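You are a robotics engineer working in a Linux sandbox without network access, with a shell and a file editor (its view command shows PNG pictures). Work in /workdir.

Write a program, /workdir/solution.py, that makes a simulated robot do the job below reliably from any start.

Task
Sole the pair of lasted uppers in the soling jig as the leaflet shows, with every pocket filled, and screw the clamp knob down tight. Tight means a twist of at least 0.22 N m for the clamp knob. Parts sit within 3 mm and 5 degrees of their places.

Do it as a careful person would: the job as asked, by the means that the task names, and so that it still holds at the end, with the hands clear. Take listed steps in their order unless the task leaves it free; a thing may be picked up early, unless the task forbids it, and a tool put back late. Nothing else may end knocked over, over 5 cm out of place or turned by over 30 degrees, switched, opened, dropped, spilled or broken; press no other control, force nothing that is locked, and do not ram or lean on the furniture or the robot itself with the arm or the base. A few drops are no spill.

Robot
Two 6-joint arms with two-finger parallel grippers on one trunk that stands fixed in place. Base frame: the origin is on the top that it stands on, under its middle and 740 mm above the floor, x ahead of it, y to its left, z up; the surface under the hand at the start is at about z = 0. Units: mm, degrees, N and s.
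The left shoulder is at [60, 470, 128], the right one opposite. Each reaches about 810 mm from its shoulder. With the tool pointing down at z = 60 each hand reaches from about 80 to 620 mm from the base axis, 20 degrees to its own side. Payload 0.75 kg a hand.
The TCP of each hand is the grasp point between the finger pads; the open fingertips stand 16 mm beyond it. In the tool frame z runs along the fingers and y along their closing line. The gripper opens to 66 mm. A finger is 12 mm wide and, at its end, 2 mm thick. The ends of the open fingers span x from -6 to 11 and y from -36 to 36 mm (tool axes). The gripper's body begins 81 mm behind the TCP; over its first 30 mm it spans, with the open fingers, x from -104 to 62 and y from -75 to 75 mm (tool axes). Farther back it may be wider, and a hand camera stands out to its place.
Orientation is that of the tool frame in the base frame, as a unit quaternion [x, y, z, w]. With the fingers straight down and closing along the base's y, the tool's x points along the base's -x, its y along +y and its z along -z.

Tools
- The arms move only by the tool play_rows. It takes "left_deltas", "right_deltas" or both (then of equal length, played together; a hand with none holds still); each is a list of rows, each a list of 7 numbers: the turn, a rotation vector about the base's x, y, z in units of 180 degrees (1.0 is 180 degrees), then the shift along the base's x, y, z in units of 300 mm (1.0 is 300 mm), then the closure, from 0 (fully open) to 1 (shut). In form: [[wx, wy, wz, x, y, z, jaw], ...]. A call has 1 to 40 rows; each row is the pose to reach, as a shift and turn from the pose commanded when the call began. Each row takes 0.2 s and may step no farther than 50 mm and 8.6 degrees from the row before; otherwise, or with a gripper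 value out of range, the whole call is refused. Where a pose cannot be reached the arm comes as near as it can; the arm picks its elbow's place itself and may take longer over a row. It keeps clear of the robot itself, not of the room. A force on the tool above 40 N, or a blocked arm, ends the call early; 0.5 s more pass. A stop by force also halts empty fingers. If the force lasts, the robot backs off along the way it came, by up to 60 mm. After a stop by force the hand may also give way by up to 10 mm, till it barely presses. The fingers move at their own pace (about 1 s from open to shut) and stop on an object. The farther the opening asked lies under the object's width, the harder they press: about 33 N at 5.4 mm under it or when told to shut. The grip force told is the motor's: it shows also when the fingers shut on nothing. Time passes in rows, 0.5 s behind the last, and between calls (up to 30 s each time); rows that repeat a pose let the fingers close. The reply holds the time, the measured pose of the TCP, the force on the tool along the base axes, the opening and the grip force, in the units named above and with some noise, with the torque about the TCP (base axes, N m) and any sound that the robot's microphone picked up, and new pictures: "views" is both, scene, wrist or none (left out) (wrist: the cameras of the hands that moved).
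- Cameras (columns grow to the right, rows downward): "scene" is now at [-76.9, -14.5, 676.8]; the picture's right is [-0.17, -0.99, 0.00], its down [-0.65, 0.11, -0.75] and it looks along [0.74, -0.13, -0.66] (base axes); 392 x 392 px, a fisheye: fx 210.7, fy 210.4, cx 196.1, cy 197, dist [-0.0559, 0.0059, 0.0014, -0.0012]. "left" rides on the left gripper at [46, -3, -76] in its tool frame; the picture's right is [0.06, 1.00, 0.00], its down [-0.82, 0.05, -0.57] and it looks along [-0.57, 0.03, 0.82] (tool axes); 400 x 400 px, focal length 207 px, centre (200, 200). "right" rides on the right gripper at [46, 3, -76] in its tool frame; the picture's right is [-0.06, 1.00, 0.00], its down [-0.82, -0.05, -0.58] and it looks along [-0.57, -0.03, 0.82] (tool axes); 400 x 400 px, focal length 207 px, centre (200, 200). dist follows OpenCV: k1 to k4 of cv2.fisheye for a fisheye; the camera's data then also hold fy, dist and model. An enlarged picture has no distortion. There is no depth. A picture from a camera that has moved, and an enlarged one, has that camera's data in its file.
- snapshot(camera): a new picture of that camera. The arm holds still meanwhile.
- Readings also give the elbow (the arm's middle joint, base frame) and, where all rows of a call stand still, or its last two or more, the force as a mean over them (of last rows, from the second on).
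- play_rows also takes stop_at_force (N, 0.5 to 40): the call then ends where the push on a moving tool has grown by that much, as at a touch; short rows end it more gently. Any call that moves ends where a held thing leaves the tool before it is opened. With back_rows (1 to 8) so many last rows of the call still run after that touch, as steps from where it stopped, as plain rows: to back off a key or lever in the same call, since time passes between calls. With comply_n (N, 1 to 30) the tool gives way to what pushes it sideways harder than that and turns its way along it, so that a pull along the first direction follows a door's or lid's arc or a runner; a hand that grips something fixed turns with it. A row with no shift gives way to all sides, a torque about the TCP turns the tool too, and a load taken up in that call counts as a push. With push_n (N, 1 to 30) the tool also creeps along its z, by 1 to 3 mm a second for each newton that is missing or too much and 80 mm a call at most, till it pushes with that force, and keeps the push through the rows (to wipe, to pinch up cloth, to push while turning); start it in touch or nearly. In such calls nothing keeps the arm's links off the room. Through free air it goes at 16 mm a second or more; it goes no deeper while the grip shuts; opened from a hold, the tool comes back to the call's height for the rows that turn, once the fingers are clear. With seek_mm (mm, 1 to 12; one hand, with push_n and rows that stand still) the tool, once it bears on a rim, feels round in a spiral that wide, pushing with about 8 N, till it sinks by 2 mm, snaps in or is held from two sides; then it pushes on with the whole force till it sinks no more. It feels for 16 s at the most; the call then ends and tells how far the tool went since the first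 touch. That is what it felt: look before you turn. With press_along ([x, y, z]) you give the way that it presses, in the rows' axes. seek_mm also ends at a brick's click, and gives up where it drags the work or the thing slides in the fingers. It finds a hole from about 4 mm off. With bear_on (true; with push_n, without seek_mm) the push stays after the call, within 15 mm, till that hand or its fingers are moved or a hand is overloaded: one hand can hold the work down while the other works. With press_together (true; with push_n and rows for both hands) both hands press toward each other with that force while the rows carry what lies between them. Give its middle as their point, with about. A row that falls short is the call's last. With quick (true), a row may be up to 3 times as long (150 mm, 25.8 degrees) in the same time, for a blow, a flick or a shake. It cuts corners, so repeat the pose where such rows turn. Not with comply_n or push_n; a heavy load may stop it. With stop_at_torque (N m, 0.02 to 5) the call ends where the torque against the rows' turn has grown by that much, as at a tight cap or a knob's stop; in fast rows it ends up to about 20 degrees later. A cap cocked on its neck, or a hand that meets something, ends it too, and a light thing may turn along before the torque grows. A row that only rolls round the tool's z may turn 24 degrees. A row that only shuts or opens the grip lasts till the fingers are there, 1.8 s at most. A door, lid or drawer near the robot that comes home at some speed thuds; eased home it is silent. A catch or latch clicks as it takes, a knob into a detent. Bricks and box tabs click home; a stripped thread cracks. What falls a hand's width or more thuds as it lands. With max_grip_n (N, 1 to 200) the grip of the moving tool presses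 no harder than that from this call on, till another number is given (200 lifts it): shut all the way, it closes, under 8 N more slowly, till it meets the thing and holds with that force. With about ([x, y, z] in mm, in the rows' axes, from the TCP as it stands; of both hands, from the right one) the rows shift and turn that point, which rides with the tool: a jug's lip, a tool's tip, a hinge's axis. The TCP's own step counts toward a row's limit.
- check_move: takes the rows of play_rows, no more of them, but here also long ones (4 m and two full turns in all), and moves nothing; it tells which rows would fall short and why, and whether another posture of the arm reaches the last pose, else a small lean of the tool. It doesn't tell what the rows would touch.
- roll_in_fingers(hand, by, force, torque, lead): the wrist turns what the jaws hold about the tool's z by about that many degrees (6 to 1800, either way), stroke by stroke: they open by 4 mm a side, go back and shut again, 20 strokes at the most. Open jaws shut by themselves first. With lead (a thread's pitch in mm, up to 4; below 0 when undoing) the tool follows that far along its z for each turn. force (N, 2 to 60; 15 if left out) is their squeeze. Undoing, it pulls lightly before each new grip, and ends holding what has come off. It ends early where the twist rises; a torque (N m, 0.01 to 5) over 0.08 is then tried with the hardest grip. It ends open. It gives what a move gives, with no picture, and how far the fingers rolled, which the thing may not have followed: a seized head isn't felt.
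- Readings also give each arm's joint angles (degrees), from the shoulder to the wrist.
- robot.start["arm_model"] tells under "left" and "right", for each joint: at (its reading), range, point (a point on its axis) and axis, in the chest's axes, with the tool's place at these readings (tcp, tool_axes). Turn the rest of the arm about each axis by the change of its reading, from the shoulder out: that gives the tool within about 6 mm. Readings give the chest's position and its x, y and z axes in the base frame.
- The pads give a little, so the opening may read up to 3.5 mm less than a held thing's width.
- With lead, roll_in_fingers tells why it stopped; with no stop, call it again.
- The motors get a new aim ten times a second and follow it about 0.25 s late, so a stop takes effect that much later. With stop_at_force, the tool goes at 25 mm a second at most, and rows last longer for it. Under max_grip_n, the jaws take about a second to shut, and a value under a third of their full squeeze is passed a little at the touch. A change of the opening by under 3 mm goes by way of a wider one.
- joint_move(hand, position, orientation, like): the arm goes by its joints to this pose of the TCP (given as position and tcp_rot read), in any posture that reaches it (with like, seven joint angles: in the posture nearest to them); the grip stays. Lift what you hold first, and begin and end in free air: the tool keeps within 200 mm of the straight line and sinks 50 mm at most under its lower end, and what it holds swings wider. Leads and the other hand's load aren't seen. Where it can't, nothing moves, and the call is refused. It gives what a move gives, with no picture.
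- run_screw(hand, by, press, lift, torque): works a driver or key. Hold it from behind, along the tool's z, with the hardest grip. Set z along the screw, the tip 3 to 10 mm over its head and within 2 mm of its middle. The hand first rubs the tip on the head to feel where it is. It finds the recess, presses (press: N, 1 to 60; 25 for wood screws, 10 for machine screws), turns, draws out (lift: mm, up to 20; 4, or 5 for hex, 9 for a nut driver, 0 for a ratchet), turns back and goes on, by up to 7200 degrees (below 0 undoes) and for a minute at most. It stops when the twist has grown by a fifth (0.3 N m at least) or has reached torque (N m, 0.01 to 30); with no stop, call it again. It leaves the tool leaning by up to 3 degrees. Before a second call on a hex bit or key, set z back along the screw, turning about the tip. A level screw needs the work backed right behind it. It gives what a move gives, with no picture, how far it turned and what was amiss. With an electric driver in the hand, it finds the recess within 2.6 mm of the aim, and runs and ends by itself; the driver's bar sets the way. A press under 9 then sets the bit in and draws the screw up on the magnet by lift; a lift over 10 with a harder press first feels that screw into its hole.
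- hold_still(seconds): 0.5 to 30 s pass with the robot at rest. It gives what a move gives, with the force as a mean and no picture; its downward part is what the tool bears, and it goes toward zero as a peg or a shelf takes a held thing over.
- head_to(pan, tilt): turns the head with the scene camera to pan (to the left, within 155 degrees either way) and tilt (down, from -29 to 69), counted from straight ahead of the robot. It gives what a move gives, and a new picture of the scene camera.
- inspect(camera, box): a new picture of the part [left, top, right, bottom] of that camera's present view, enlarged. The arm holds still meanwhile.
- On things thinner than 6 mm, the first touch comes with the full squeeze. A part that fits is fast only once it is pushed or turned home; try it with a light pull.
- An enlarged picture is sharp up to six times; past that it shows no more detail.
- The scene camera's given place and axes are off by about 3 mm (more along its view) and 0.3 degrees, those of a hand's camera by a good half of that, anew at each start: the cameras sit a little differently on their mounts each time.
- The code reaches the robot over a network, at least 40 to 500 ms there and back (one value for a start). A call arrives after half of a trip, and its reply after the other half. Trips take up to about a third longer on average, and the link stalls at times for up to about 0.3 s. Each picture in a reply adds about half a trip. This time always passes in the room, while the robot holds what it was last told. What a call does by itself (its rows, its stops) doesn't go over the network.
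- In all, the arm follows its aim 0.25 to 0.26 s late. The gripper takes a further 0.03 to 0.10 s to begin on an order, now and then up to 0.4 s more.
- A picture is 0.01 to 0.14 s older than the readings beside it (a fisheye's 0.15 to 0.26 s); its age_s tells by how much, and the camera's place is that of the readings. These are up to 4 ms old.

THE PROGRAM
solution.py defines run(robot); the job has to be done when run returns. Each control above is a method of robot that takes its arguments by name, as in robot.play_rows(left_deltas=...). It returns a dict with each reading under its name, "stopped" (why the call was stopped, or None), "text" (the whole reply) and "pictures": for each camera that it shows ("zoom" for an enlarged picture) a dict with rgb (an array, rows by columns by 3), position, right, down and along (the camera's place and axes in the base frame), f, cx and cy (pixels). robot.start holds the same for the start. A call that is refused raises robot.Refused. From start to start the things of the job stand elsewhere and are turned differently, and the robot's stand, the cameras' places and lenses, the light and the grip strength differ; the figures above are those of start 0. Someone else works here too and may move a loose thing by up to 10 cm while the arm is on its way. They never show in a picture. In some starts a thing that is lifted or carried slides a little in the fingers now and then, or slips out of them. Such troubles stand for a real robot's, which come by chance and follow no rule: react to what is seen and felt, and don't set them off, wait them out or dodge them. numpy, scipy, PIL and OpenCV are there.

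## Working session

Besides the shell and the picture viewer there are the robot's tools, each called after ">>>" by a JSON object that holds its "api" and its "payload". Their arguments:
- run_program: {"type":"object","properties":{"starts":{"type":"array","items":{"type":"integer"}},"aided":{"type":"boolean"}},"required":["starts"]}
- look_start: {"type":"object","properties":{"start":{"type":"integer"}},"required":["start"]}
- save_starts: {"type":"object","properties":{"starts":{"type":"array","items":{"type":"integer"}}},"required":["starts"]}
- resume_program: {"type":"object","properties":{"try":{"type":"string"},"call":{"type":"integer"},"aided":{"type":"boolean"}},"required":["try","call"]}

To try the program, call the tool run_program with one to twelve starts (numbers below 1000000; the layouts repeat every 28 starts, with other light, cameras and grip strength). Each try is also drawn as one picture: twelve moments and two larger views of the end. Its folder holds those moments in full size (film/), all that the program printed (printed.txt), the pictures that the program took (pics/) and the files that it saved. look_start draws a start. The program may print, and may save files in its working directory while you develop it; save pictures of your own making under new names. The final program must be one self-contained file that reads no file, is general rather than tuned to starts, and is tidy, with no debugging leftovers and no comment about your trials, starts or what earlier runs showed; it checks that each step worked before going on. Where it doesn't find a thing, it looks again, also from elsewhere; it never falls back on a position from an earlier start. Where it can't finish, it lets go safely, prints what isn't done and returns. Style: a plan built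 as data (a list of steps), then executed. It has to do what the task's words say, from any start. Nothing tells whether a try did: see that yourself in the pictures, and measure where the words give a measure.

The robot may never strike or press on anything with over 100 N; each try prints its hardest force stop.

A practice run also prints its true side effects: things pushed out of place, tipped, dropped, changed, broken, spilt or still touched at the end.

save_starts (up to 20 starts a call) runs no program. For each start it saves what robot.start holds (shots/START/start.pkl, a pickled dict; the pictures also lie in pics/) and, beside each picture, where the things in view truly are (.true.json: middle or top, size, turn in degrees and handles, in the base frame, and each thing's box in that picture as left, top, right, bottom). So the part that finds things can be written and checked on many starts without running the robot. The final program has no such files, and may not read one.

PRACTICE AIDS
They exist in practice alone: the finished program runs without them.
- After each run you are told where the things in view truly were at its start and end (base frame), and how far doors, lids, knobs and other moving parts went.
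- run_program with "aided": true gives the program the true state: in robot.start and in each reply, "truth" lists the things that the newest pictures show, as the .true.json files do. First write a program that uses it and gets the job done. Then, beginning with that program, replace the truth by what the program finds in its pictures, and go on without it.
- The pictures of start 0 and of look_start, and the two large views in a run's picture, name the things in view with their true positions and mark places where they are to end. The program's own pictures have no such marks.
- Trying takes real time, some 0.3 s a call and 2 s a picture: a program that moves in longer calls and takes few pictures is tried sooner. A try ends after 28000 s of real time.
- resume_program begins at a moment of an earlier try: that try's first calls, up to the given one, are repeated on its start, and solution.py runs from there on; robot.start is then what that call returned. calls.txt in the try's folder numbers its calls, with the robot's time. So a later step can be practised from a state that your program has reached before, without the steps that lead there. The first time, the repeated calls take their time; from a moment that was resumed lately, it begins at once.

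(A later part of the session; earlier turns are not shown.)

```bash
cd /workdir; ls; wc -l src/*.py; cat src/a_geo.py src/b_fit.py
```

```text
L.py
R.py
S.py
a.py
armobs.pkl
dev.py
explib.py
jigobs.pkl
jigobs2.pkl
kin.py
lay
m_arm.py
m_bel.py
m_cams.py
m_cap.py
m_far.py
m_finger.py
m_fric.py
m_jig.py
m_jig2.py
m_jig3.py
m_leaf.py
m_mos.py
m_mount.py
m_parts.py
m_plan.py
m_ref.py
m_seat.py
m_stiff.py
m_sur.py
m_sur2.py
m_tap.py
m_up2.py
m_up3.py
m_upper.py
m_z.py
mk.py
model_bar.pkl
model_cap.pkl
model_knob.pkl
model_light.pkl
model_midsole.pkl
model_outsole.pkl
model_pad.pkl
model_shank.pkl
model_upper.pkl
model_upper2.pkl
mont.py
partviews.pkl
pics
runs
shots
solution.py
src
src_021
start0
t_cal.py
t_col.py
t_dev.py
t_fine.py
t_fric.py
t_prec.py
t_sur.py
x_knob.py
x_press.py
x_tap.py
  121 src/a_geo.py
  310 src/b_fit.py
  236 src/c_arm.py
  197 src/d_shapes.py
  273 src/e_scene.py
  122 src/f_plan.py
  372 src/g_job.py
 1631 total
from collections import namedtuple
from itertools import islice

import cv2
import numpy as np
from scipy.spatial import ConvexHull
from scipy.spatial.transform import Rotation


# ---------------------------------------------------------------- geometry (mm; poses are 4 x 4)

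def pose(p=(0, 0, 0), R=None):
    T = np.eye(4)
    T[:3, 3] = p
    if R is not None:
        T[:3, :3] = R
    return T


def turn(axis, degrees):
    c, s = np.cos(np.radians(degrees)), np.sin(np.radians(degrees))
    i, j = {'x': (1, 2), 'y': (2, 0), 'z': (0, 1)}[axis]
    T = np.eye(4)
    T[i, i], T[i, j], T[j, i], T[j, j] = c, -s, s, c
    return T


def shift(x=0.0, y=0.0, z=0.0):
    return pose((x, y, z))


def flat(x, y, z, yaw):
    return shift(x, y, z) @ turn('z', yaw)


def twist(v):
    """The pose of a shift (mm) and a rotation vector (degrees)."""
    return pose(v[:3], cv2.Rodrigues(np.radians(np.asarray(v[3:6], float)))[0])


def untwist(T):
    return np.r_[T[:3, 3], Rotation.from_matrix(T[:3, :3]).as_rotvec(degrees=True)]


def inv(T):
    return np.linalg.inv(T)


def carry(T, points):
    return np.asarray(points, float) @ T[:3, :3].T + T[:3, 3]


def yaw_of(T):
    return np.degrees(np.arctan2(T[1, 0], T[0, 0]))


def wrap(degrees, period=360.0):
    return (degrees + period / 2) % period - period / 2


def norm(v):
    return np.linalg.norm(v, axis=-1)


def unit(v):
    return v / (norm(v)[..., None] + 1e-12)


def circle(radius, count=24, x=0.0, y=0.0):
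    a = np.arange(count) * 2 * np.pi / count
    return np.c_[x + radius * np.cos(a), y + radius * np.sin(a)]


def rectangle(length, width, x=0.0, y=0.0):
    return np.array([[1, -1], [1, 1], [-1, 1], [-1, -1]]) * [length / 2, width / 2] + [x, y]


def at_height(outline, z):
    return np.c_[outline, np.full(len(outline), float(z))]


def prism(outline, low, high):
    return np.vstack([at_height(outline, low), at_height(outline, high)])


def grown(outline, by):
    """A closed anticlockwise outline, moved outward."""
    along = unit(np.roll(outline, -1, 0) - outline)
    out = np.c_[along[:, 1], -along[:, 0]]
    mitre = out + np.roll(out, 1, 0)
    return outline + by * mitre / np.sum(mitre * out, 1)[:, None]


def oval(length, width, squareness, x=0.0, count=24):
    c = circle(1.0, count)
    return np.sign(c) * np.abs(c) ** (2 / squareness) * [length / 2, width / 2] + [x, 0]


def mirrored(points):
    """The same outline or line on the other side of the x axis, running the same way round."""
    points = np.array(points, float)[::-1]
    points[:, 1] *= -1
    return points


def band(outer, inner):
    return np.vstack([outer, outer[:1], inner[:1], inner[::-1]])


def bevelled(outline, height, bevel):
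    return np.vstack([prism(outline, bevel, height - bevel), prism(grown(outline, -bevel), 0, height)])


def skin(corners, spacing):
    """Points all over the convex hull of these corners."""
    points = []
    for a, b, c in corners[ConvexHull(corners, qhull_options='QJ').simplices]:
        n = int(max(norm(b - a), norm(c - a), norm(c - b)) / spacing) + 1
        points += [a + (b - a) * i / n + (c - a) * j / n for i in range(n + 1) for j in range(n + 1 - i)]
    _, first = np.unique(np.round(np.array(points) / spacing), axis=0, return_index=True)
    return np.vstack([corners, np.array(points)[first]])


# ---------------------------------------------------------------- fitting shapes to the edges in pictures

class Shape:
    """Corner points, with the convex pieces, marked lines and solids that are made of them.

    A look is a colour weighting that rises from the inside of an edge to its outside.
    """

    def __init__(self, margin=1.5):
        self.margin = margin
        self.points = np.zeros((0, 3))
        self.pieces, self.lines, self.solids = [], [], []

    def _keep(self, points):
        first = len(self.points)
        self.points = np.vstack([self.points, points])
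        return np.arange(first, len(self.points))

    def piece(self, points, look, either=False, group=None, weight=1.0):
        """A convex piece whose silhouette shows; the pieces of a group have one silhouette."""
        self.pieces.append((self._keep(points), look, either, group, weight))
        return self

    def line(self, points, look, either=False, weight=1.0, closed=True):
        """An edge that runs anticlockwise round its inside; a closed one shows only from above."""
        index = self._keep(points)
        self.lines.append((np.r_[index, index[0]] if closed else index, look, either, weight))
        return self

    def solid(self, points):
        """A convex body that hides what lies behind it."""
        self.solids.append(np.unique(ConvexHull(points).equations.round(4), axis=0))
        return self


class View:
    """A picture without distortion, and its camera's pose as given."""

    def __init__(self, picture):
        self.rgb = picture['rgb'].astype(np.float32)
        self.f = float(picture['f'])
        self.centre = np.array([picture['cx'], picture['cy']], float) - 0.5
        axes = np.array([picture['right'], picture['down'], picture['along']]).T
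        self.given = pose(picture['position'], Rotation.from_matrix(axes).as_matrix())
        self.size = np.array(self.rgb.shape[1::-1])

    def pixels(self, points):
        return self.centre + self.f * points[:, :2] / np.maximum(points[:, 2:], 1.0)

    def rays(self, pixels):
        return np.c_[(np.atleast_2d(pixels) - self.centre) / self.f, np.ones(len(np.atleast_2d(pixels)))]

    def colours(self, pixels):
        maps = pixels.astype(np.float32).reshape(len(pixels), -1, 2)
        found = cv2.remap(self.rgb, maps, None, cv2.INTER_LINEAR, borderMode=cv2.BORDER_REPLICATE)
        return found.reshape(*pixels.shape[:-1], 3)


def hidden(points, shape, T, margin):
    """Which points (camera frame) lie behind the solids of a shape at T."""
    back = inv(T)
    eye, ends = back[:3, 3], carry(back, points)
    result = np.zeros(len(points), bool)
    for planes in shape.solids:
        start = planes[:, :3] @ eye + planes[:, 3] - margin
        rate = (ends - eye) @ planes[:, :3].T
        meet = -start / np.where(np.abs(rate) < 1e-9, 1e-9, rate)
        enter = np.where(rate < 0, meet, 0).max(1)
        leave = np.where(rate >= 0, meet, 1).min(1)
        result |= np.maximum(enter, 0) < np.minimum(leave, 1)
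    return result


class Edges:
    """Sample points on the edges that a shape at T (camera frame) shows in a view."""

    def __init__(self, view, shape, T, covers, spacing=4.0):
        seen = carry(T, shape.points)
        flat_points = view.pixels(seen)
        spans, unions = [], {}
        for index, look, either, group, weight in shape.pieces:
            if seen[index, 2].min() < 12:
                continue
            ring = index[cv2.convexHull(flat_points[index].astype(np.float32), returnPoints=False).ravel()]
            if weight:
                spans.append((np.r_[ring, ring[0]], 1.0, look, either, group, weight))
            if group:
                mask = unions.setdefault(group, np.zeros(view.size[::-1], np.uint8))
                cv2.fillConvexPoly(mask, np.round(flat_points[ring] * 16).astype(np.int32), 1, shift=4)
        eye_height = inv(T)[2, 3]
        for index, look, either, weight in shape.lines:
            if index[0] != index[-1] or eye_height > shape.points[index, 2].max():
                spans.append((index, -1.0, look, either, None, weight))
        parts = [self._sample(view, seen, flat_points, span, unions, spacing) for span in spans]
        table = np.vstack(parts) if parts else np.zeros((0, 12))
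        first, second, share = table[:, 0].astype(int), table[:, 1].astype(int), table[:, 2:3]
        points = seen[first] * (1 - share) + seen[second] * share
        keep = np.ones(len(table), bool)
        for other, where, margin in covers:
            keep &= ~hidden(points, other, where, margin)
        table = table[keep]
        self.first, self.second, self.share = first[keep], second[keep], share[keep]
        self.pixels, self.normals, self.looks = table[:, 3:5], table[:, 5:7], table[:, 7:10]
        self.either, self.weights = table[:, 10] > 0, table[:, 11]
        self.view, self.points = view, self.among(shape.points)

    @staticmethod
    def _sample(view, seen, flat_points, span, unions, spacing):
        ring, side, look, either, group, weight = span
        a, b = ring[:-1], ring[1:]
        ahead = (seen[a, 2] > 12) & (seen[b, 2] > 12)
        a, b = a[ahead], b[ahead]
        step = flat_points[b] - flat_points[a]
        lengths = norm(step)
        ends = np.cumsum(lengths)
        if not len(ends) or ends[-1] < 2 * spacing:
            return np.zeros((0, 12))
        marks = np.arange(spacing / 2, ends[-1], spacing)
        k = np.searchsorted(ends, marks)
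        t = 1 - (ends[k] - marks) / np.maximum(lengths[k], 1e-9)
        pixels = flat_points[a[k]] + t[:, None] * step[k]
        normals = side * unit(np.c_[step[k, 1], -step[k, 0]])
        share = t * seen[a[k], 2] / (t * seen[a[k], 2] + (1 - t) * seen[b[k], 2])
        table = np.c_[a[k], b[k], share, pixels, normals, np.tile([*look, either, weight], (len(k), 1))]
        table = table[np.all((pixels > 3) & (pixels < view.size - 4), 1)]
        if group:
            beyond = np.round(table[:, 3:5] + 2.0 * table[:, 5:7]).astype(int)
            table = table[unions[group][beyond[:, 1], beyond[:, 0]] == 0]
        return table

    def __len__(self):
        return len(self.pixels)

    def among(self, points):
        return points[self.first] * (1 - self.share) + points[self.second] * self.share

    def offsets(self, T, points=None):
        """How far the samples have moved outward, in pixels, if the shape is at T."""
        moved = self.view.pixels(carry(T, self.points if points is None else points))
        return np.sum((moved - self.pixels) * self.normals, 1)

    def scan(self, reach):
        """Find the candidate edges along each sample's normal: their offsets and strengths."""
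        steps = np.arange(-reach - 2, reach + 3.0)
        across = np.c_[-self.normals[:, 1], self.normals[:, 0]]
        grid = self.pixels[:, None] + steps[:, None] * self.normals[:, None]
        colours = sum(self.view.colours(grid + side * across[:, None]) for side in (-1, 0, 1)) / 3
        value = np.einsum('nsc,nc->ns', colours, self.looks)
        slope = value[:, 2:] - value[:, :-2]
        slope = np.where(self.either[:, None], np.abs(slope), slope)
        left, mid, right = slope[:, :-2], slope[:, 1:-1], slope[:, 2:]
        peak = (mid > left) & (mid >= right)
        self.found = steps[2:-2] + np.where(peak, (right - left) / np.maximum(4 * mid - 2 * left - 2 * right, 1e-6), 0)
        level = colours.max(2)
        contrast = mid / (np.maximum(level[:, 4:], level[:, :-4]) + 30)
        self.strength = np.where(peak, np.clip((contrast - 0.02) / 0.12, 0, 1) + 0.3 * np.clip(contrast, 0, 1), 0)

    def choose(self, offsets, spread):
        """The likeliest candidate for each sample, and how much it counts."""
        score = self.strength * np.exp(-0.5 * ((self.found - offsets[:, None]) / spread) ** 2)
        best = score.argmax(1)
        rows = np.arange(len(best))
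        return self.found[rows, best], np.minimum(score[rows, best], 1.0)

    def vote(self, reach):
        """The shift of the whole pattern within the picture that meets the most edges, and its score."""
        pad = reach + 2
        smooth = cv2.GaussianBlur(self.view.rgb, (0, 0), 1.3)
        level = cv2.dilate(smooth.max(2), np.ones((5, 5), np.uint8))[..., None] + 30
        slopes = [np.pad(np.gradient(smooth, axis=a) / level, ((pad, pad), (pad, pad), (0, 0))) for a in (1, 0)]
        total = np.zeros((2 * reach + 1,) * 2)
        for (u, v), n, look, either in zip(np.round(self.pixels).astype(int) + pad, self.normals, self.looks, self.either):
            window = np.s_[v - reach:v + reach + 1, u - reach:u + reach + 1]
            slope = (n[0] * slopes[0][window] + n[1] * slopes[1][window]) @ look
            total += np.tanh((np.abs(slope) * 0.6 if either else np.maximum(slope, 0)) / 0.05)
        v, u = np.unravel_index(total.argmax(), total.shape)
        return np.array([u - reach, v - reach], float), total.max() / max(len(self), 1)


def edges_in(layout, spacing=4.0):
    """The edges of every tracked shape. A layout lists (view, shape, pose in the camera frame, tracked)."""
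    return [Edges(view, shape, T, [(s, W, s.margin) for v, s, W, _ in layout if v is view and s is not shape], spacing)
            for view, shape, T, tracked in layout if tracked]


def tracked_poses(layout):
    return [T for _, _, T, tracked in layout if tracked]


def linearise(layout_of, x, edges):
    """The change of each sample's pixel position with the unknowns."""
    def pixels(values):
        return np.vstack([e.view.pixels(carry(T, e.points)) for e, T in zip(edges, tracked_poses(layout_of(values)))])
    base = pixels(x)
    return np.stack([(pixels(x + step) - base) / 0.01 for step in 0.01 * np.eye(len(x))], 2)


def coarse_fit(layout_of, x, information, reach):
    """Move the unknowns so that the first tracked shape lies where its pattern fits best."""
    edges = edges_in(layout_of(x), 6.0)[:1]
    if len(edges[0]) < 6:
        return x, 0.0
    offset, score = edges[0].vote(reach)
    J = linearise(layout_of, x, edges).reshape(-1, len(x))
    weight = 10.0 / len(edges[0])
    wanted = np.tile(offset, len(edges[0]))
    return x + np.linalg.solve(weight * J.T @ J + information, weight * J.T @ wanted), score


class Fit:
    """The unknowns that lay the tracked shapes on their edges, given a prior round zero."""

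    NOISE = 1.0

    def __init__(self, layout_of, x, information, reaches=(8, 4, 2)):
        for reach in reaches:
            edges = edges_in(layout_of(x))
            J = np.einsum('nk,nkj->nj', np.vstack([e.normals for e in edges]), linearise(layout_of, x, edges))
            cuts = np.cumsum([len(e) for e in edges])[:-1]
            trust = np.concatenate([e.weights for e in edges]) / self.NOISE ** 2
            step = np.zeros(len(x))
            for e in edges:
                if len(e):
                    e.scan(reach + 1)
            for spread in np.geomspace(reach * 0.6, max(0.7, reach * 0.2), 6):
                picks = [e.choose(o, spread) if len(e) else (o, o) for e, o in zip(edges, np.split(J @ step, cuts))]
                found, weight = (np.concatenate(column) for column in zip(*picks))
                weighted = J.T * (weight * trust / max(1.0, spread))
                step = np.linalg.solve(weighted @ J + information, weighted @ found - information @ x)
            x = x + step
        self.x, self.edges, self.picks = x, edges, picks
        self.evidence = weighted @ J
        self.covariance = np.linalg.inv(self.evidence + information)
        self.counts = [len(e) for e in edges]
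        self.scores = [float(np.average(w, weights=e.weights)) if len(e) else 0.0 for e, (_, w) in zip(edges, picks)]
        self.merit = np.dot(self.scores, self.counts) / max(sum(self.counts), 1)


def prior(*deviations):
    return np.diag(1.0 / np.square(np.concatenate([np.atleast_1d(d) for d in deviations]).astype(float)))


class Belief:
    """Named groups of unknowns with one joint Gaussian estimate."""

    def __init__(self):
        self.mean, self.covariance, self.index = np.zeros(0), np.zeros((0, 0)), {}

    def __getitem__(self, name):
        return self.mean[self.index[name]]

    def reset(self, name, deviations):
        if name not in self.index:
            self.index[name] = np.arange(len(self.mean), len(self.mean) + len(deviations))
            self.mean = np.pad(self.mean, (0, len(deviations)))
            self.covariance = np.pad(self.covariance, (0, len(deviations)))
        self.fade(name, 0.0, deviations)

    def fade(self, name, kept, deviations):
        """Let a group forget what it knew, down to the kept share."""
        i = self.index[name]
        self.mean[i] *= kept
        self.covariance[i] *= kept
        self.covariance[:, i] *= kept
        self.covariance[i, i] += (1 - kept ** 2) * np.square(deviations)

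    def loosen(self, name, deviations):
        i = self.index[name]
        self.covariance[i, i] += np.square(deviations)

    def deviation(self, name):
        return np.sqrt(np.diag(self.covariance)[self.index[name]])

    def fit(self, names, layout_from, reaches=(8, 4, 2), search=0, guesses=({},)):
        """Fit these groups to pictures; layout_from takes their values. The belief stays as it is.

        Each guess maps (group, place) to a first offset; the best of the fits that begin there is given.
        """
        index = np.concatenate([self.index[n] for n in names])
        known = {n: self.mean[i] for n, i in self.index.items()}
        cuts = np.cumsum([len(self.index[n]) for n in names])[:-1]
        information = np.linalg.inv(self.covariance[np.ix_(index, index)])

        def values(x):
            return {**known, **dict(zip(names, np.split(self.mean[index] + x, cuts)))}

        def layout_of(x):
            return layout_from(values(x))

        def fit_from(guess):
            x = np.zeros(len(index))
            for (name, place), offset in guess.items():
                x[index == self.index[name][place]] = offset
            if search:
                x, _ = coarse_fit(layout_of, x, information, search)
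            fit = Fit(layout_of, x, information, reaches)
            fit.index, fit.information, fit.values = index, information, values(fit.x)
            fit.surprise = float(np.sqrt(fit.x @ information @ fit.x))
            return fit

        return max(map(fit_from, guesses), key=lambda fit: fit.merit - fit.surprise / 100)

    def accept(self, fit):
        gain = self.covariance[:, fit.index] @ fit.information
        self.mean = self.mean + gain @ fit.x
        change = self.covariance[np.ix_(fit.index, fit.index)] - fit.covariance
        self.covariance = self.covariance - gain @ change @ gain.T
        self.covariance = (self.covariance + self.covariance.T) / 2
```

```bash
cd /workdir; cat src/c_arm.py src/d_shapes.py
```

```text
# ---------------------------------------------------------------- the arms

SIDES = {'left': 1, 'right': -1}
DOWN = turn('y', 180)
FULL_GAP = 66.0
CAMERA_MOUNT = {'left': twist([46.78, -2.82, -75.81, -28.09, -26.41, 83.66]),
                'right': twist([46.60, 2.91, -76.05, -26.84, -28.53, 90.24])}


class Trouble(Exception):
    """A step did not go as it should."""


class Arm:
    """One arm: its kinematics, the estimate of its errors, and moves that make up for joint friction."""

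    UPPER_ARM, BEND, FOREARM, HAND = 305.85, 11.23, 300.0, 199.8
    SAG = np.array([0.0, 0.175, 0.13, 0.6, 0.4, 0.0])
    FRICTION = np.array([0.11, 1.12, 0.25, 0.14, 0.15, 0.17])
    ERROR_SPREAD = [1.5, 1.0, 1.0, 4.0, 4.0, 4.0, 9.0, 5.0, 5.0, 0.5, 0.5, 0.3, 0.06, 0.06, 0.4, 0.4]
    MOUNT_SPREAD = [1.2, 1.2, 3.0, 0.2, 0.2, 0.2]
    DRIFT_SPREAD = [0.4, 0.4, 0.4, 0.08, 0.08, 0.08]

    def __init__(self, robot, side, belief):
        self.robot, self.side, self.belief = robot, side, belief
        model = robot.start['arm_model'][side]
        self.shoulder = np.array(model['point'][1]) + np.round(robot.start['chest position'])
        self.sense = np.array([-1, 1, 1, -1, 1, -1.0]) if model['axis'][0][2] < 0 else np.ones(6)
        self.limits = np.array(model['range'])[[0, 1, 3, 4, 5, 6]]
        self.groups = [side + ' errors', side + ' drift', side + ' mount']
        for group, spread in zip(self.groups, (self.ERROR_SPREAD, self.DRIFT_SPREAD, self.MOUNT_SPREAD)):
            belief.reset(group, spread)
        self.heading, self.bias = np.zeros(6), np.zeros(6)
        self.closure, self.synced = 0.0, False
        self.read(robot.start)
        self.aim = self.last_look = self.joints
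        self.told_mount = inv(self.forward(self.joints)) @ View(robot.start['pictures'][side]).given

    # kinematics

    def frames(self, joints):
        """The elbow, the wrist and the tool, without errors."""
        q = joints * self.sense
        waist = pose(self.shoulder) @ turn('z', q[0])
        elbow = waist @ turn('y', q[1] + self.BEND) @ shift(z=self.UPPER_ARM)
        wrist = elbow @ turn('y', q[2] - self.BEND) @ shift(z=self.FOREARM) @ turn('z', q[3])
        return elbow, wrist, wrist @ turn('y', q[4]) @ turn('z', q[5]) @ shift(z=self.HAND)

    def forward(self, joints):
        return self.frames(joints)[2]

    def inverse(self, T):
        wrist = T[:3, 3] - T[:3, 2] * self.HAND - self.shoulder
        far, a, b = norm(wrist), self.UPPER_ARM, self.FOREARM
        if not 60 < far < a + b - 0.5:
            return None
        waist = np.degrees(np.arctan2(wrist[1], wrist[0]))
        slope = np.degrees(np.arctan2(norm(wrist[:2]), wrist[2]))
        upper = slope - np.degrees(np.arccos((a * a + far * far - b * b) / (2 * a * far)))
        fore = slope + np.degrees(np.arccos((b * b + far * far - a * a) / (2 * b * far)))
        M = (turn('z', waist) @ turn('y', fore)).T[:3, :3] @ T[:3, :3]
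        hand = np.degrees([np.arctan2(M[1, 2], M[0, 2]), np.arccos(np.clip(M[2, 2], -1, 1)), np.arctan2(M[2, 1], -M[2, 0])])
        return np.r_[waist, upper - self.BEND, fore - upper + self.BEND, hand] * self.sense

    def gravity(self, joints):
        """Roughly the torque (N m) that the arm's weight puts on each joint."""
        elbow, wrist, tool = self.frames(joints)
        e, w = elbow[:3, 3], wrist[:3, 3]
        hand = w + 80 * tool[:3, 2]
        levers = [0.52 * (e - self.shoulder) + 0.7 * ((e + w) / 2 - self.shoulder) + 0.9 * (hand - self.shoulder),
                  0.35 * (w - e) + 0.9 * (hand - e), 0.9 * (hand - w), 0.9 * (hand - w)]
        axes = [elbow[:3, 1], elbow[:3, 1], wrist[:3, 2], wrist[:3, 1]]
        torques = [9.81e-3 * (lever[0] * axis[1] - lever[1] * axis[0]) for lever, axis in zip(levers, axes)]
        return np.r_[0, torques, 0] * self.sense

    def _errors(self, joints, values):
        errors = values[self.groups[0]]
        offsets = errors[:6] + np.r_[0, errors[12:], 0] * self.gravity(joints)
        return offsets, pose(self.shoulder) @ twist(errors[6:12]) @ pose(-self.shoulder), twist(values[self.groups[1]])

    def pose(self, values=None, joints=None):
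        """Where the tool truly is, as far as known."""
        joints = self.joints if joints is None else joints
        offsets, base, drift = self._errors(joints, values or self.belief)
        return base @ self.forward(joints + offsets) @ drift

    def mount(self, values=None):
        return CAMERA_MOUNT[self.side] @ twist((values or self.belief)[self.groups[2]])

    def solve(self, T):
        """The joint readings that truly put the tool at T, or None."""
        _, base, drift = self._errors(self.joints, self.belief)
        joints = self.inverse(inv(base) @ T @ inv(drift))
        return None if joints is None else joints - self._errors(joints, self.belief)[0]

    def slack(self, joints):
        """How many degrees these joints keep from their limits and from a straight elbow or wrist."""
        if joints is None:
            return -99.0
        inside = np.minimum(joints - self.limits[:, 0], self.limits[:, 1] - joints).min()
        return min(inside - 4, joints[2] - self.BEND - 10, joints[4] - 10, 100 - abs(joints[3]))

    # readings

    def read(self, reply):
        side = self.side
        joints = np.array(reply[side + '_joint angles'])[[0, 1, 3, 4, 5, 6]]
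        told = pose(reply[side + '_position'], Rotation.from_quat(reply[side + '_tcp_rot']).as_matrix())
        weights = 1 / np.array([0.12, 0.12, 0.12, 0.1, 0.1, 0.1])
        miss = [untwist(inv(told) @ self.forward(joints + step)) * weights for step in np.vstack([np.zeros(6), np.eye(6) * 0.1])]
        J = (np.array(miss[1:]) - miss[0]).T / 0.1
        self.joints = joints - np.linalg.solve(J.T @ J + np.eye(6) / 0.05 ** 2, J.T @ miss[0])
        self.gap, self.grip = reply[side + '_finger_gap'], reply[side + '_finger_force']
        self.force = np.array(reply.get(side + '_mean force', reply[side + '_wrist_force']))
        self.twist = -np.dot(reply[side + '_torque'], told[:3, 2])
        self.reply = reply

    # moves

    def _aims(self, path):
        """What to command so that the joints follow this path in spite of sag and friction."""
        before, aims = self.joints, []
        for joints in path:
            moving = np.abs(joints - before) > 0.12
            self.heading = np.where(moving, np.sign(joints - before), self.heading)
            before = np.where(moving, joints, before)
            aims.append(joints - self._lag(joints))
        return aims

    def _lag(self, joints):
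        return self.SAG * self.gravity(joints) - self.FRICTION * self.heading + self.bias

    def _rows(self, aims):
        """Poses along these joint aims, close enough together for rows."""
        poses, before = [], self.aim
        for aim in aims:
            step = untwist(inv(self.forward(before)) @ self.forward(aim))
            count = int(max(norm(step[:3]) / 45, norm(step[3:]) / 8)) + 1
            poses += [before + (aim - before) * (k + 1) / count for k in range(count)]
            before = aim
        return poses

    def send(self, aims, **options):
        """Play joint aims as rows."""
        aims = self._rows(aims)
        for first in range(0, len(aims), 40):
            chunk, start = aims[first:first + 40], self.forward(self.aim)
            rows = []
            for T in map(self.forward, chunk):
                rows.append([*(untwist(T @ inv(start))[3:] / 180), *((T[:3, 3] - start[:3, 3]) / 300), self.closure])
            self.read(self.robot.play_rows(**{self.side + '_deltas': np.array(rows).tolist()}, **options))
            self.aim = chunk[-1]
            if self.reply['stopped']:
                self.aim, self.synced = self.joints, False
                raise Trouble('the move was stopped: ' + str(self.reply['stopped']))

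    def follow(self, path, learn=True, **options):
        """Go through these joint readings."""
        self.send(self._aims(path), **options)
        if learn:
            self.bias += np.clip(0.5 * (self.joints - self.aim - self._lag(self.joints)), -0.3, 0.3)

    def jump(self, joints):
        """Go by the joints, in free air; this also makes the commanded pose known."""
        aim = self._aims([joints])[0]
        T = self.forward(aim)
        like = np.insert(aim, 2, 0.0).tolist()
        self.read(self.robot.joint_move(hand=self.side, position=T[:3, 3].tolist(), like=like,
                                        orientation=Rotation.from_matrix(T[:3, :3]).as_quat().tolist()))
        self.aim, self.synced = aim, True

    def line(self, goal, step=25.0, start=None):
        """The joints along the straight way to a true pose."""
        start = self.pose() if start is None else start
        way, spin = goal[:3, 3] - start[:3, 3], untwist(goal @ inv(start))[3:]
        count = int(max(norm(way) / step, norm(spin) / 6)) + 1
        shares = np.arange(1, count + 1) / count
        path = [self.solve(pose(start[:3, 3] + s * way, (twist([0, 0, 0, *(s * spin)]) @ start)[:3, :3])) for s in shares]
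        if min(map(self.slack, path)) < -4:
            raise Trouble('the pose is out of reach')
        return path

    def go(self, goal, step=25.0, **options):
        self.follow(self.line(goal, step), **options)

    def settle(self, goal, across=0.6, upright=1.5, tries=6):
        """Creep toward a true pose till the tool is that near to it."""
        for _ in range(tries):
            miss = self.pose()[:3, 3] - goal[:3, 3]
            if norm(miss[:2]) <= across and abs(miss[2]) <= upright:
                break
            self.go(goal, 4.0)

    def wiggle_in(self, above, inside, home, radius, push):
        """Sink from above to home while the waist and the wrist sway the tool in small circles, widest till inside.

        Then press down by so many mm of command, and ease off again.
        """
        lead, sinking, rest = self.line(above, 3.0), self.line(inside, 1.1 / radius, above), self.line(home, 1.5, inside)
        aims = np.array(self._aims(lead + sinking + rest + rest[-1:]))
        here = self.forward(sinking[0])[:2, 3]
        J = np.array([self.forward(sinking[0] + step)[:2, 3] - here for step in 0.1 * np.eye(6)]).T / 0.1
        free_joints = np.diag([1, 0, 0, 0.3, 1, 0])
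        sway = free_joints @ J.T @ inv(J @ free_joints @ J.T)
        for k in range(len(sinking) + len(rest) - 1):
            size, phase = min(1.0, (k + 1) / 4) if k < len(sinking) else 0.5, k * 2 * np.pi / 6
            aims[len(lead) + k] += size * (radius * sway @ [np.cos(phase), np.sin(phase)] + np.eye(6)[5] * 0.8 * np.sin(0.7 * phase))
        inward = 0.26 * unit(self.shoulder[:2] - home[:2, 3])
        down = self.solve(shift(*inward, -1) @ home) - rest[-1]
        self.send([*aims, *(aims[-1] + down * push * share for share in (0.5, 1, 1, 1, 0.5, 0) if push)])

    def roll(self, degrees, pace, **options):
        """Turn the last joint alone, clockwise as seen along the tool."""
        count = int(abs(degrees) / pace + 0.99)
        self.send([self.aim + np.eye(6)[5] * self.sense * degrees * (k + 1) / count for k in range(count)], **options)

    def set_gap(self, gap):
        self.closure = float(np.clip(1 - gap / FULL_GAP, 0, 1))
        self.send([self.aim])

    # pictures

    def view(self):
        """A picture of the hand's camera."""
        view = View(self.robot.snapshot(camera=self.side)['pictures'][self.side])
        joints = self.inverse(view.given @ inv(self.told_mount))
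        if joints is not None and np.abs(wrap(joints - self.joints)).max() < 1:
            self.joints = self.joints + wrap(joints - self.joints)
        self.belief.fade(self.groups[1], np.exp(-norm(self.joints - self.last_look) / 40), self.DRIFT_SPREAD)
        self.last_look = self.joints
        return view

    def camera(self, values=None):
        return self.pose(values) @ self.mount(values)


# ---------------------------------------------------------------- the hand, the jig and the parts

def look_of(*rgb):
    """The colour weighting that is blind to every shade of this colour, and rises toward grey."""
    colour = unit(np.array(rgb, float))
    look = 1 - colour.sum() * colour
    return tuple(look / np.abs(look).max())


def tint_of(*rgb):
    """The colour weighting that is blind to every grey, and rises away from this colour."""
    look = np.mean(rgb) - np.array(rgb, float)
    return tuple(look / np.abs(look).max())


DARK, BRIGHT = (1 / 3, 1 / 3, 1 / 3), (-1 / 3, -1 / 3, -1 / 3)
BLUE, TEAL, GREEN, MAGENTA = (50, 95, 190), (50, 185, 145), (50, 145, 70), (165, 82, 115)
YELLOW, ORANGE, RED, PINK = (215, 180, 45), (230, 125, 40), (185, 52, 42), (215, 135, 130)

FINGERTIP = np.array([[8.4, 0.0, 17.7], [-1.3, 0.0, 16.3]])
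FINGER_EDGE = np.array([[14.04, 14.82, -12], [8.41, 0.48, 17.67], [-1.23, -0.07, 16.27], [-21.52, 5.53, -40]])
FINGER_BLADE = np.vstack([FINGERTIP, FINGERTIP + [0, 2, 0], [[-26, 6, -52], [-26, 26, -52], [18, 4, -37], [18, 24, -37]]])
FINGER_ROOT = np.array([[x, y, z] for x, z in ((18, -37), (27, -43), (29, -54), (18, -80), (-26, -52), (-22, -80))
                        for y in (4.5, 27)])
FINGERS = {side: Shape(2.0).line((FINGER_EDGE * [1, side, 1])[::side], DARK, closed=False)
           .solid(np.maximum(FINGER_BLADE, [-99, 2.9, -99]) * [1, side, 1]).solid(FINGER_ROOT * [1, side, 1]) for side in (-1, 1)}
FINGER_SKIN = np.vstack([skin(FINGER_BLADE, 2.5), skin(FINGER_ROOT, 6)])
BODY_SKIN = np.vstack([skin(prism(outline, low, high), 7) for outline, low, high in (
    (rectangle(46, 152), -105, -71), (rectangle(42, 24, 43), -100, -63),
    (rectangle(84, 46, -63), -140, -90), (circle(38, 8), -235, -105))])


def hand_points(gap):
    """Points on the hand, in the tool frame."""
    finger = FINGER_SKIN + [0, gap / 2, 0]
    return np.vstack([finger, finger * [1, -1, 1], BODY_SKIN])


Grip = namedtuple('Grip', 'x y yaw width tips cost')
Colour = namedtuple('Colour', 'hue saturation brightness relief', defaults=[0])


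class Kind:
    """One sort of thing, in its own frame with z = 0 at its underside.

    shapes: what the cameras see of it.  blocks: (outline, height), the room that it takes.
    grips: where the fingertips may close on it.  turns: the turns about z that leave it the same.
    colour and patch: the tint, relative to the table's, and the (outline, height) that it is found by.
    """

    def __init__(self, name, shapes, blocks, grips=(), turns=(0,), colour=None, patch=None):
        self.name, self.shapes, self.blocks, self.grips, self.turns = name, shapes, blocks, grips, turns
        self.colour, self.patch = colour, patch or blocks[0]
        self.middle = np.r_[(self.patch[0].min(0) + self.patch[0].max(0)) / 2, 0]
        self.height = max(height for _, height in blocks)
        self.skin = skin(prism(blocks[0][0], 0, 3), 7) if grips else None


ANY_TURN, HALF_TURN = tuple(range(0, 360, 15)), (0, 180)

PLATE_TOP = 12.0
STUD_X, STUD_RADIUS, STUD_TOP = -41.4, 3.8, 151.7
HEEL_ARC = np.array([[-59.6, 86.0], [-66.8, 83.5], [-75.2, 78.0], [-80.9, 69.5], [-82.0, 62.2],
                     [-80.8, 54.8], [-76.1, 47.2], [-67.9, 41.4], [-59.8, 38.2]])
TOE_ARC = np.array([[58.6, 26.8], [68.4, 29.1], [77.0, 33.8], [83.0, 40.3], [86.2, 47.8], [86.7, 55.4],
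                    [85.9, 62.2], [82.3, 69.7], [75.5, 77.0], [69.1, 81.3], [61.2, 85.4]])
JIG_LETTERS = ([[10.9, 69.5], [-10.7, 69.4], [-11.1, 53.2], [-7.3, 53.4], [-7.3, 65.1], [10.9, 65.1]],
               [[9.2, -54.2], [-9.0, -54.1], [-9.3, -57.9], [-2.1, -57.9], [-2.7, -62.8], [-9.0, -66.8], [-10.5, -72.5],
                [-2.0, -66.5], [1.0, -69.5], [4.6, -70.3], [7.8, -68.7], [9.6, -64.5]])
LEFT_SOLE = np.array([
    [-77.1, -6.8], [-73.2, -11.9], [-66.3, -16.5], [-54.7, -20.0], [-43.0, -22.4], [-30.2, -23.8], [-16.4, -25.1],
    [-2.4, -26.4], [11.6, -27.7], [25.6, -29.1], [38.9, -29.9], [48.6, -29.9], [58.7, -28.7], [66.9, -26.1],
    [73.1, -22.0], [76.7, -17.0], [78.5, -11.6], [78.7, -5.1], [77.0, 1.5], [72.9, 7.3], [65.0, 13.3], [54.1, 19.1],
    [42.6, 23.4], [30.7, 26.7], [20.5, 28.0], [11.2, 27.9], [-1.9, 26.5], [-15.8, 24.9], [-29.6, 23.8], [-42.0, 22.4],
    [-53.3, 20.1], [-65.0, 16.8], [-73.0, 12.1], [-76.9, 7.0], [-78.5, 2.2], [-78.4, -1.9]])
SOLE_WIDTHS = ((-25, 48.5), (-12, 50.9), (0, 53.3), (12, 55.7))
OUTSOLE_FLOOR, MIDSOLE_BED, POCKET_DEPTH = 3.15, 16.8, 10.0
ROUND_POCKETS, LIGHT_POCKET, SHANK_POCKET = ((-53.95, 0.0), (40.17, 8.16), (40.17, -14.11)), (-28.1, 0.0), (4.8, 0.0)
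NECK, NECK_TOP, CAP_SEAT = (-43.7, -1.05), 81.7, 75.0
UPPER_LINES = ([[-16.7, 17.3, 44.4], [-13.4, 13.2, 49.2], [-9.0, 7.8, 54.7], [-7.2, -0.2, 57.0],
                [-8.4, -8.4, 55.2], [-11.8, -13.3, 51.1], [-15.4, -17.9, 46.8]],
               [[-1.1, -18.4, 41.7], [2.4, -13.7, 45.6], [5.0, -8.3, 48.9], [5.9, -0.3, 50.4],
                [4.7, 7.4, 48.6], [0.3, 15.8, 43.0], [-4.1, 18.1, 39.6]],
               [[50.1, -25.1, 11.6], [61.6, -21.5, 13.8], [68.8, -15.8, 14.7], [71.1, -8.6, 14.6],
                [69.6, -0.7, 14.0], [63.2, 5.8, 14.5], [52.6, 13.0, 13.1]])
BAR_SEAT, THREAD_START = 125.0, 144.0


def jig_kind():
    arcs, plate, stud = Shape(), Shape(-1.0), Shape()
    outline = rectangle(207.7, 248.1)
    blocks = [(outline, PLATE_TOP), (circle(STUD_RADIUS + 1, 12, STUD_X), STUD_TOP + 2)]
    for middle in (HEEL_ARC, TOE_ARC, mirrored(HEEL_ARC), mirrored(TOE_ARC)):
        along = unit(np.gradient(middle, axis=0))
        out = np.c_[along[:, 1], -along[:, 0]]
        blocks.append((np.vstack([middle + 4.2 * out, (middle - 4.2 * out)[::-1]]), PLATE_TOP + 6))
        for k in range(len(middle) - 1):
            m, n = middle[k:k + 2], out[k:k + 2]
            arcs.piece(np.vstack([prism(m + 4.16 * n, PLATE_TOP, PLATE_TOP + 5.86), prism(m - 4.16 * n, PLATE_TOP, PLATE_TOP + 4.16),
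                                  at_height(m - 2.46 * n, PLATE_TOP + 5.86)]), look_of(*BLUE), group='arcs')
    plate.line(at_height(outline, PLATE_TOP), DARK, True, 0.5).solid(prism(outline, -5, PLATE_TOP))
    for x, y in rectangle(188, 228):
        plate.piece(prism(circle(4.83, 6, x, y), PLATE_TOP, PLATE_TOP + 1.5), DARK)
    for letter in JIG_LETTERS:
        plate.line(at_height(letter, PLATE_TOP), DARK)
    rod = prism(circle(STUD_RADIUS, 16, STUD_X), PLATE_TOP, STUD_TOP)
    return Kind('jig', [arcs, plate, stud.piece(rod, DARK, True).solid(rod)], blocks)


def leaflet_kind(lean=0.53):
    """The leaflet leans back from its lower edge, whose middle is its origin."""
    corners = np.array([[262 * lean, 210, 264], [0, 210, 2], [0, -210, 2], [262 * lean, -210, 264]])
    sheet = Shape().line(corners, BRIGHT, closed=False).solid(np.vstack([corners, corners + [20, 0, 0]]))
    steps = [(rectangle(196 - z * lean, 424, 97 + z * lean / 2), z + 10) for z in range(0, 260, 10)]
    return Kind('leaflet', [sheet], steps)


def sided(side, points):
    return np.array(points, float) if side == 'left' else mirrored(points)


def sole_grips(extra, tips, rim, floor):
    """Across the whole sole or, where there is no room beside it, on its rim."""
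    across = [Grip(x, 0, yaw, width + extra, tips, abs(x) / 25) for x, width in SOLE_WIDTHS for yaw in HALF_TURN]
    edge = (dict(SOLE_WIDTHS)[0] + extra - rim) / 2
    return across + [Grip(0, sign * edge, yaw + 5.5 * sign, rim, floor + 0.8, 9) for sign in (-1, 1) for yaw in HALF_TURN]


def sole_edge(side, margin, z):
    return at_height(sided(side, grown(LEFT_SOLE, margin)), z)


def outsole_kind(side):
    outline, inner = (sole_edge(side, margin, 0)[:, :2] for margin in (1.4, -1.5))
    shape = Shape(0.5).piece(np.vstack([sole_edge(side, 1.54, 1.6), sole_edge(side, 1.41, 7.9)]), look_of(*MAGENTA), weight=0.6)
    shape.piece(np.vstack([sole_edge(side, 0.66, 0.4), sole_edge(side, 1.29, 8.4)]), tint_of(*MAGENTA), weight=0.6)
    shape.line(at_height(inner, 6.4), DARK, weight=0.3).solid(prism(outline, -1.5, 7))
    return Kind(side + ' outsole', [shape], [(outline, OUTSOLE_FLOOR), (band(outline, inner), 9)], sole_grips(2.8, 2.5, 2.9, OUTSOLE_FLOOR),
                colour=Colour(28, 0.22, (-1.6, 0.2)), patch=(outline, 6))


def midsole_kind(side):
    outline, inner = (sole_edge(side, margin, 0)[:, :2] for margin in (0.9, -2.66))
    shape = Shape(-0.3)
    for pocket in [circle(9.6, 20, *centre) for centre in ROUND_POCKETS] + [rectangle(19.2, 27.05, *LIGHT_POCKET),
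                                                                            rectangle(35.3, 15.35, *SHANK_POCKET)]:
        shape.line(at_height(sided(side, pocket), 16.35), DARK)
    shape.line(at_height(inner, 21.0), DARK, weight=0.3).line(sole_edge(side, -0.1, 22.85), BRIGHT, weight=0.4)
    shape.solid(prism(outline, -1, MIDSOLE_BED - 2.5))
    return Kind(side + ' midsole', [shape], [(outline, MIDSOLE_BED), (band(outline, inner), 22.8)], sole_grips(2.6, 13, 3.5, MIDSOLE_BED),
                colour=Colour(None, 0.3, (-0.9, 2.0), 0.04), patch=(outline, 18))


def upper_kind(side):
    centre = np.multiply(NECK, [1, SIDES[side]])
    base, neck = sided(side, grown(LEFT_SOLE, -4)), oval(38.8, 18.6, 2.71) + centre
    peg = np.vstack([prism(neck, 50, NECK_TOP - 1.5), at_height(grown(neck, -1.5), NECK_TOP)])
    ring, angle = oval(49.9, 25.3, 2.28, -1.0, 16) + centre, np.arange(16) * np.pi / 8
    rise = 55.2 + 1.8 * np.cos(angle) + 5.4 * np.cos(2 * angle) - 0.4 * np.cos(3 * angle)
    collar = np.vstack([np.c_[grown(ring, 3.1 * c), rise + 3.1 * s] for c, s in circle(1.0, 12)[[-2, -1, 0, 1, 2, 3]]])
    *strap, toe = (sided(side, line) for line in UPPER_LINES)
    bulk = np.vstack([prism(base, 1, 10), toe, collar, *strap, [[-73, 0, 30], [-62, 14, 30], [-62, -14, 30]]])
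    top = Shape(1).piece(peg, look_of(*TEAL), group='neck').piece(np.c_[grown(ring, -2.3), rise], tint_of(*TEAL), group='neck', weight=0.3).solid(peg)
    body = Shape(1).piece(collar, tint_of(*PINK), weight=0.5).line(toe, DARK, closed=False).solid(bulk - [0, 0, 4])
    body.piece(prism(base, 1, 8), DARK, True, 'body', 0.5).piece(bulk, DARK, group='body', weight=0)
    for edge in strap:
        body.line(edge, BRIGHT, closed=False)
    blocks = [(base, 24), (oval(120, 48, 3, -16), 42), (oval(84, 38, 3, -34), 58), (grown(ring, 3), 64), (neck, NECK_TOP)]
    return Kind('lasted ' + side + ' upper', [top, body], blocks, [Grip(*centre, yaw, 18.5, 67, 0) for yaw in HALF_TURN],
                colour=Colour(-173, 0.5, (-1.6, 0.4)), patch=(grown(neck, 3), 75))


def block_kind(name, outline, height, bevel, rgb, colour, turns, tips, hole=0.0):
    """A part that is one bevelled prism, held across its middle."""
    body = bevelled(outline, height, bevel)
    shape = Shape(0.3).piece(body, look_of(*rgb) if rgb else DARK).solid(body)
    if rgb:
        shape.line(at_height(grown(outline, -bevel / 4), height - bevel / 2), tint_of(*rgb), weight=0.5)
    if hole:
        shape.line(at_height(circle(hole), height - 0.5), DARK)
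    length, width = np.ptp(outline, axis=0)
    grips = [Grip(0, 0, 0, width, tips, 0)]
    if turns == HALF_TURN and length < 40:
        grips.append(Grip(0, 0, 90, length, tips, 0))
    return Kind(name, [shape], [(outline, height)], grips, turns, colour)


JIG, LEAFLET = jig_kind(), leaflet_kind()
OUTSOLE, MIDSOLE, UPPER = ({side: make(side) for side in SIDES} for make in (outsole_kind, midsole_kind, upper_kind))
SHANK = block_kind('arch shank', rectangle(33.8, 13.9), 10, 0.45, BLUE, Colour(124, 0.45, (-2, 0.3)), HALF_TURN, 4.5)
LIGHT = block_kind('heel light', rectangle(17.8, 25.7), 10, 0.7, GREEN, Colour(-143, 0.35, (-2, 0.3)), HALF_TURN, 4.5)
PAD = block_kind('cushion pad', circle(8.93), 10, 1.0, ORANGE, Colour(-57, 0.45, (-1.5, 0.4)), ANY_TURN, 4.5)
CAP = block_kind('press cap', oval(48.6, 28.3, 2.67), 18, 1.0, RED, Colour(-5, 0.5, (-2, 0.2)), HALF_TURN, 5)
BAR = block_kind('press bar', rectangle(155.5, 27.6), 12, 0.3, YELLOW, Colour(-84, 0.55, (-1.2, 0.6)), HALF_TURN, 2.5, 4.7)
KNOB = block_kind('clamp knob', circle(18), 18, 1.0, None, Colour(None, 0.4, (-4, -0.55)), ANY_TURN, 5, 4.4)
```

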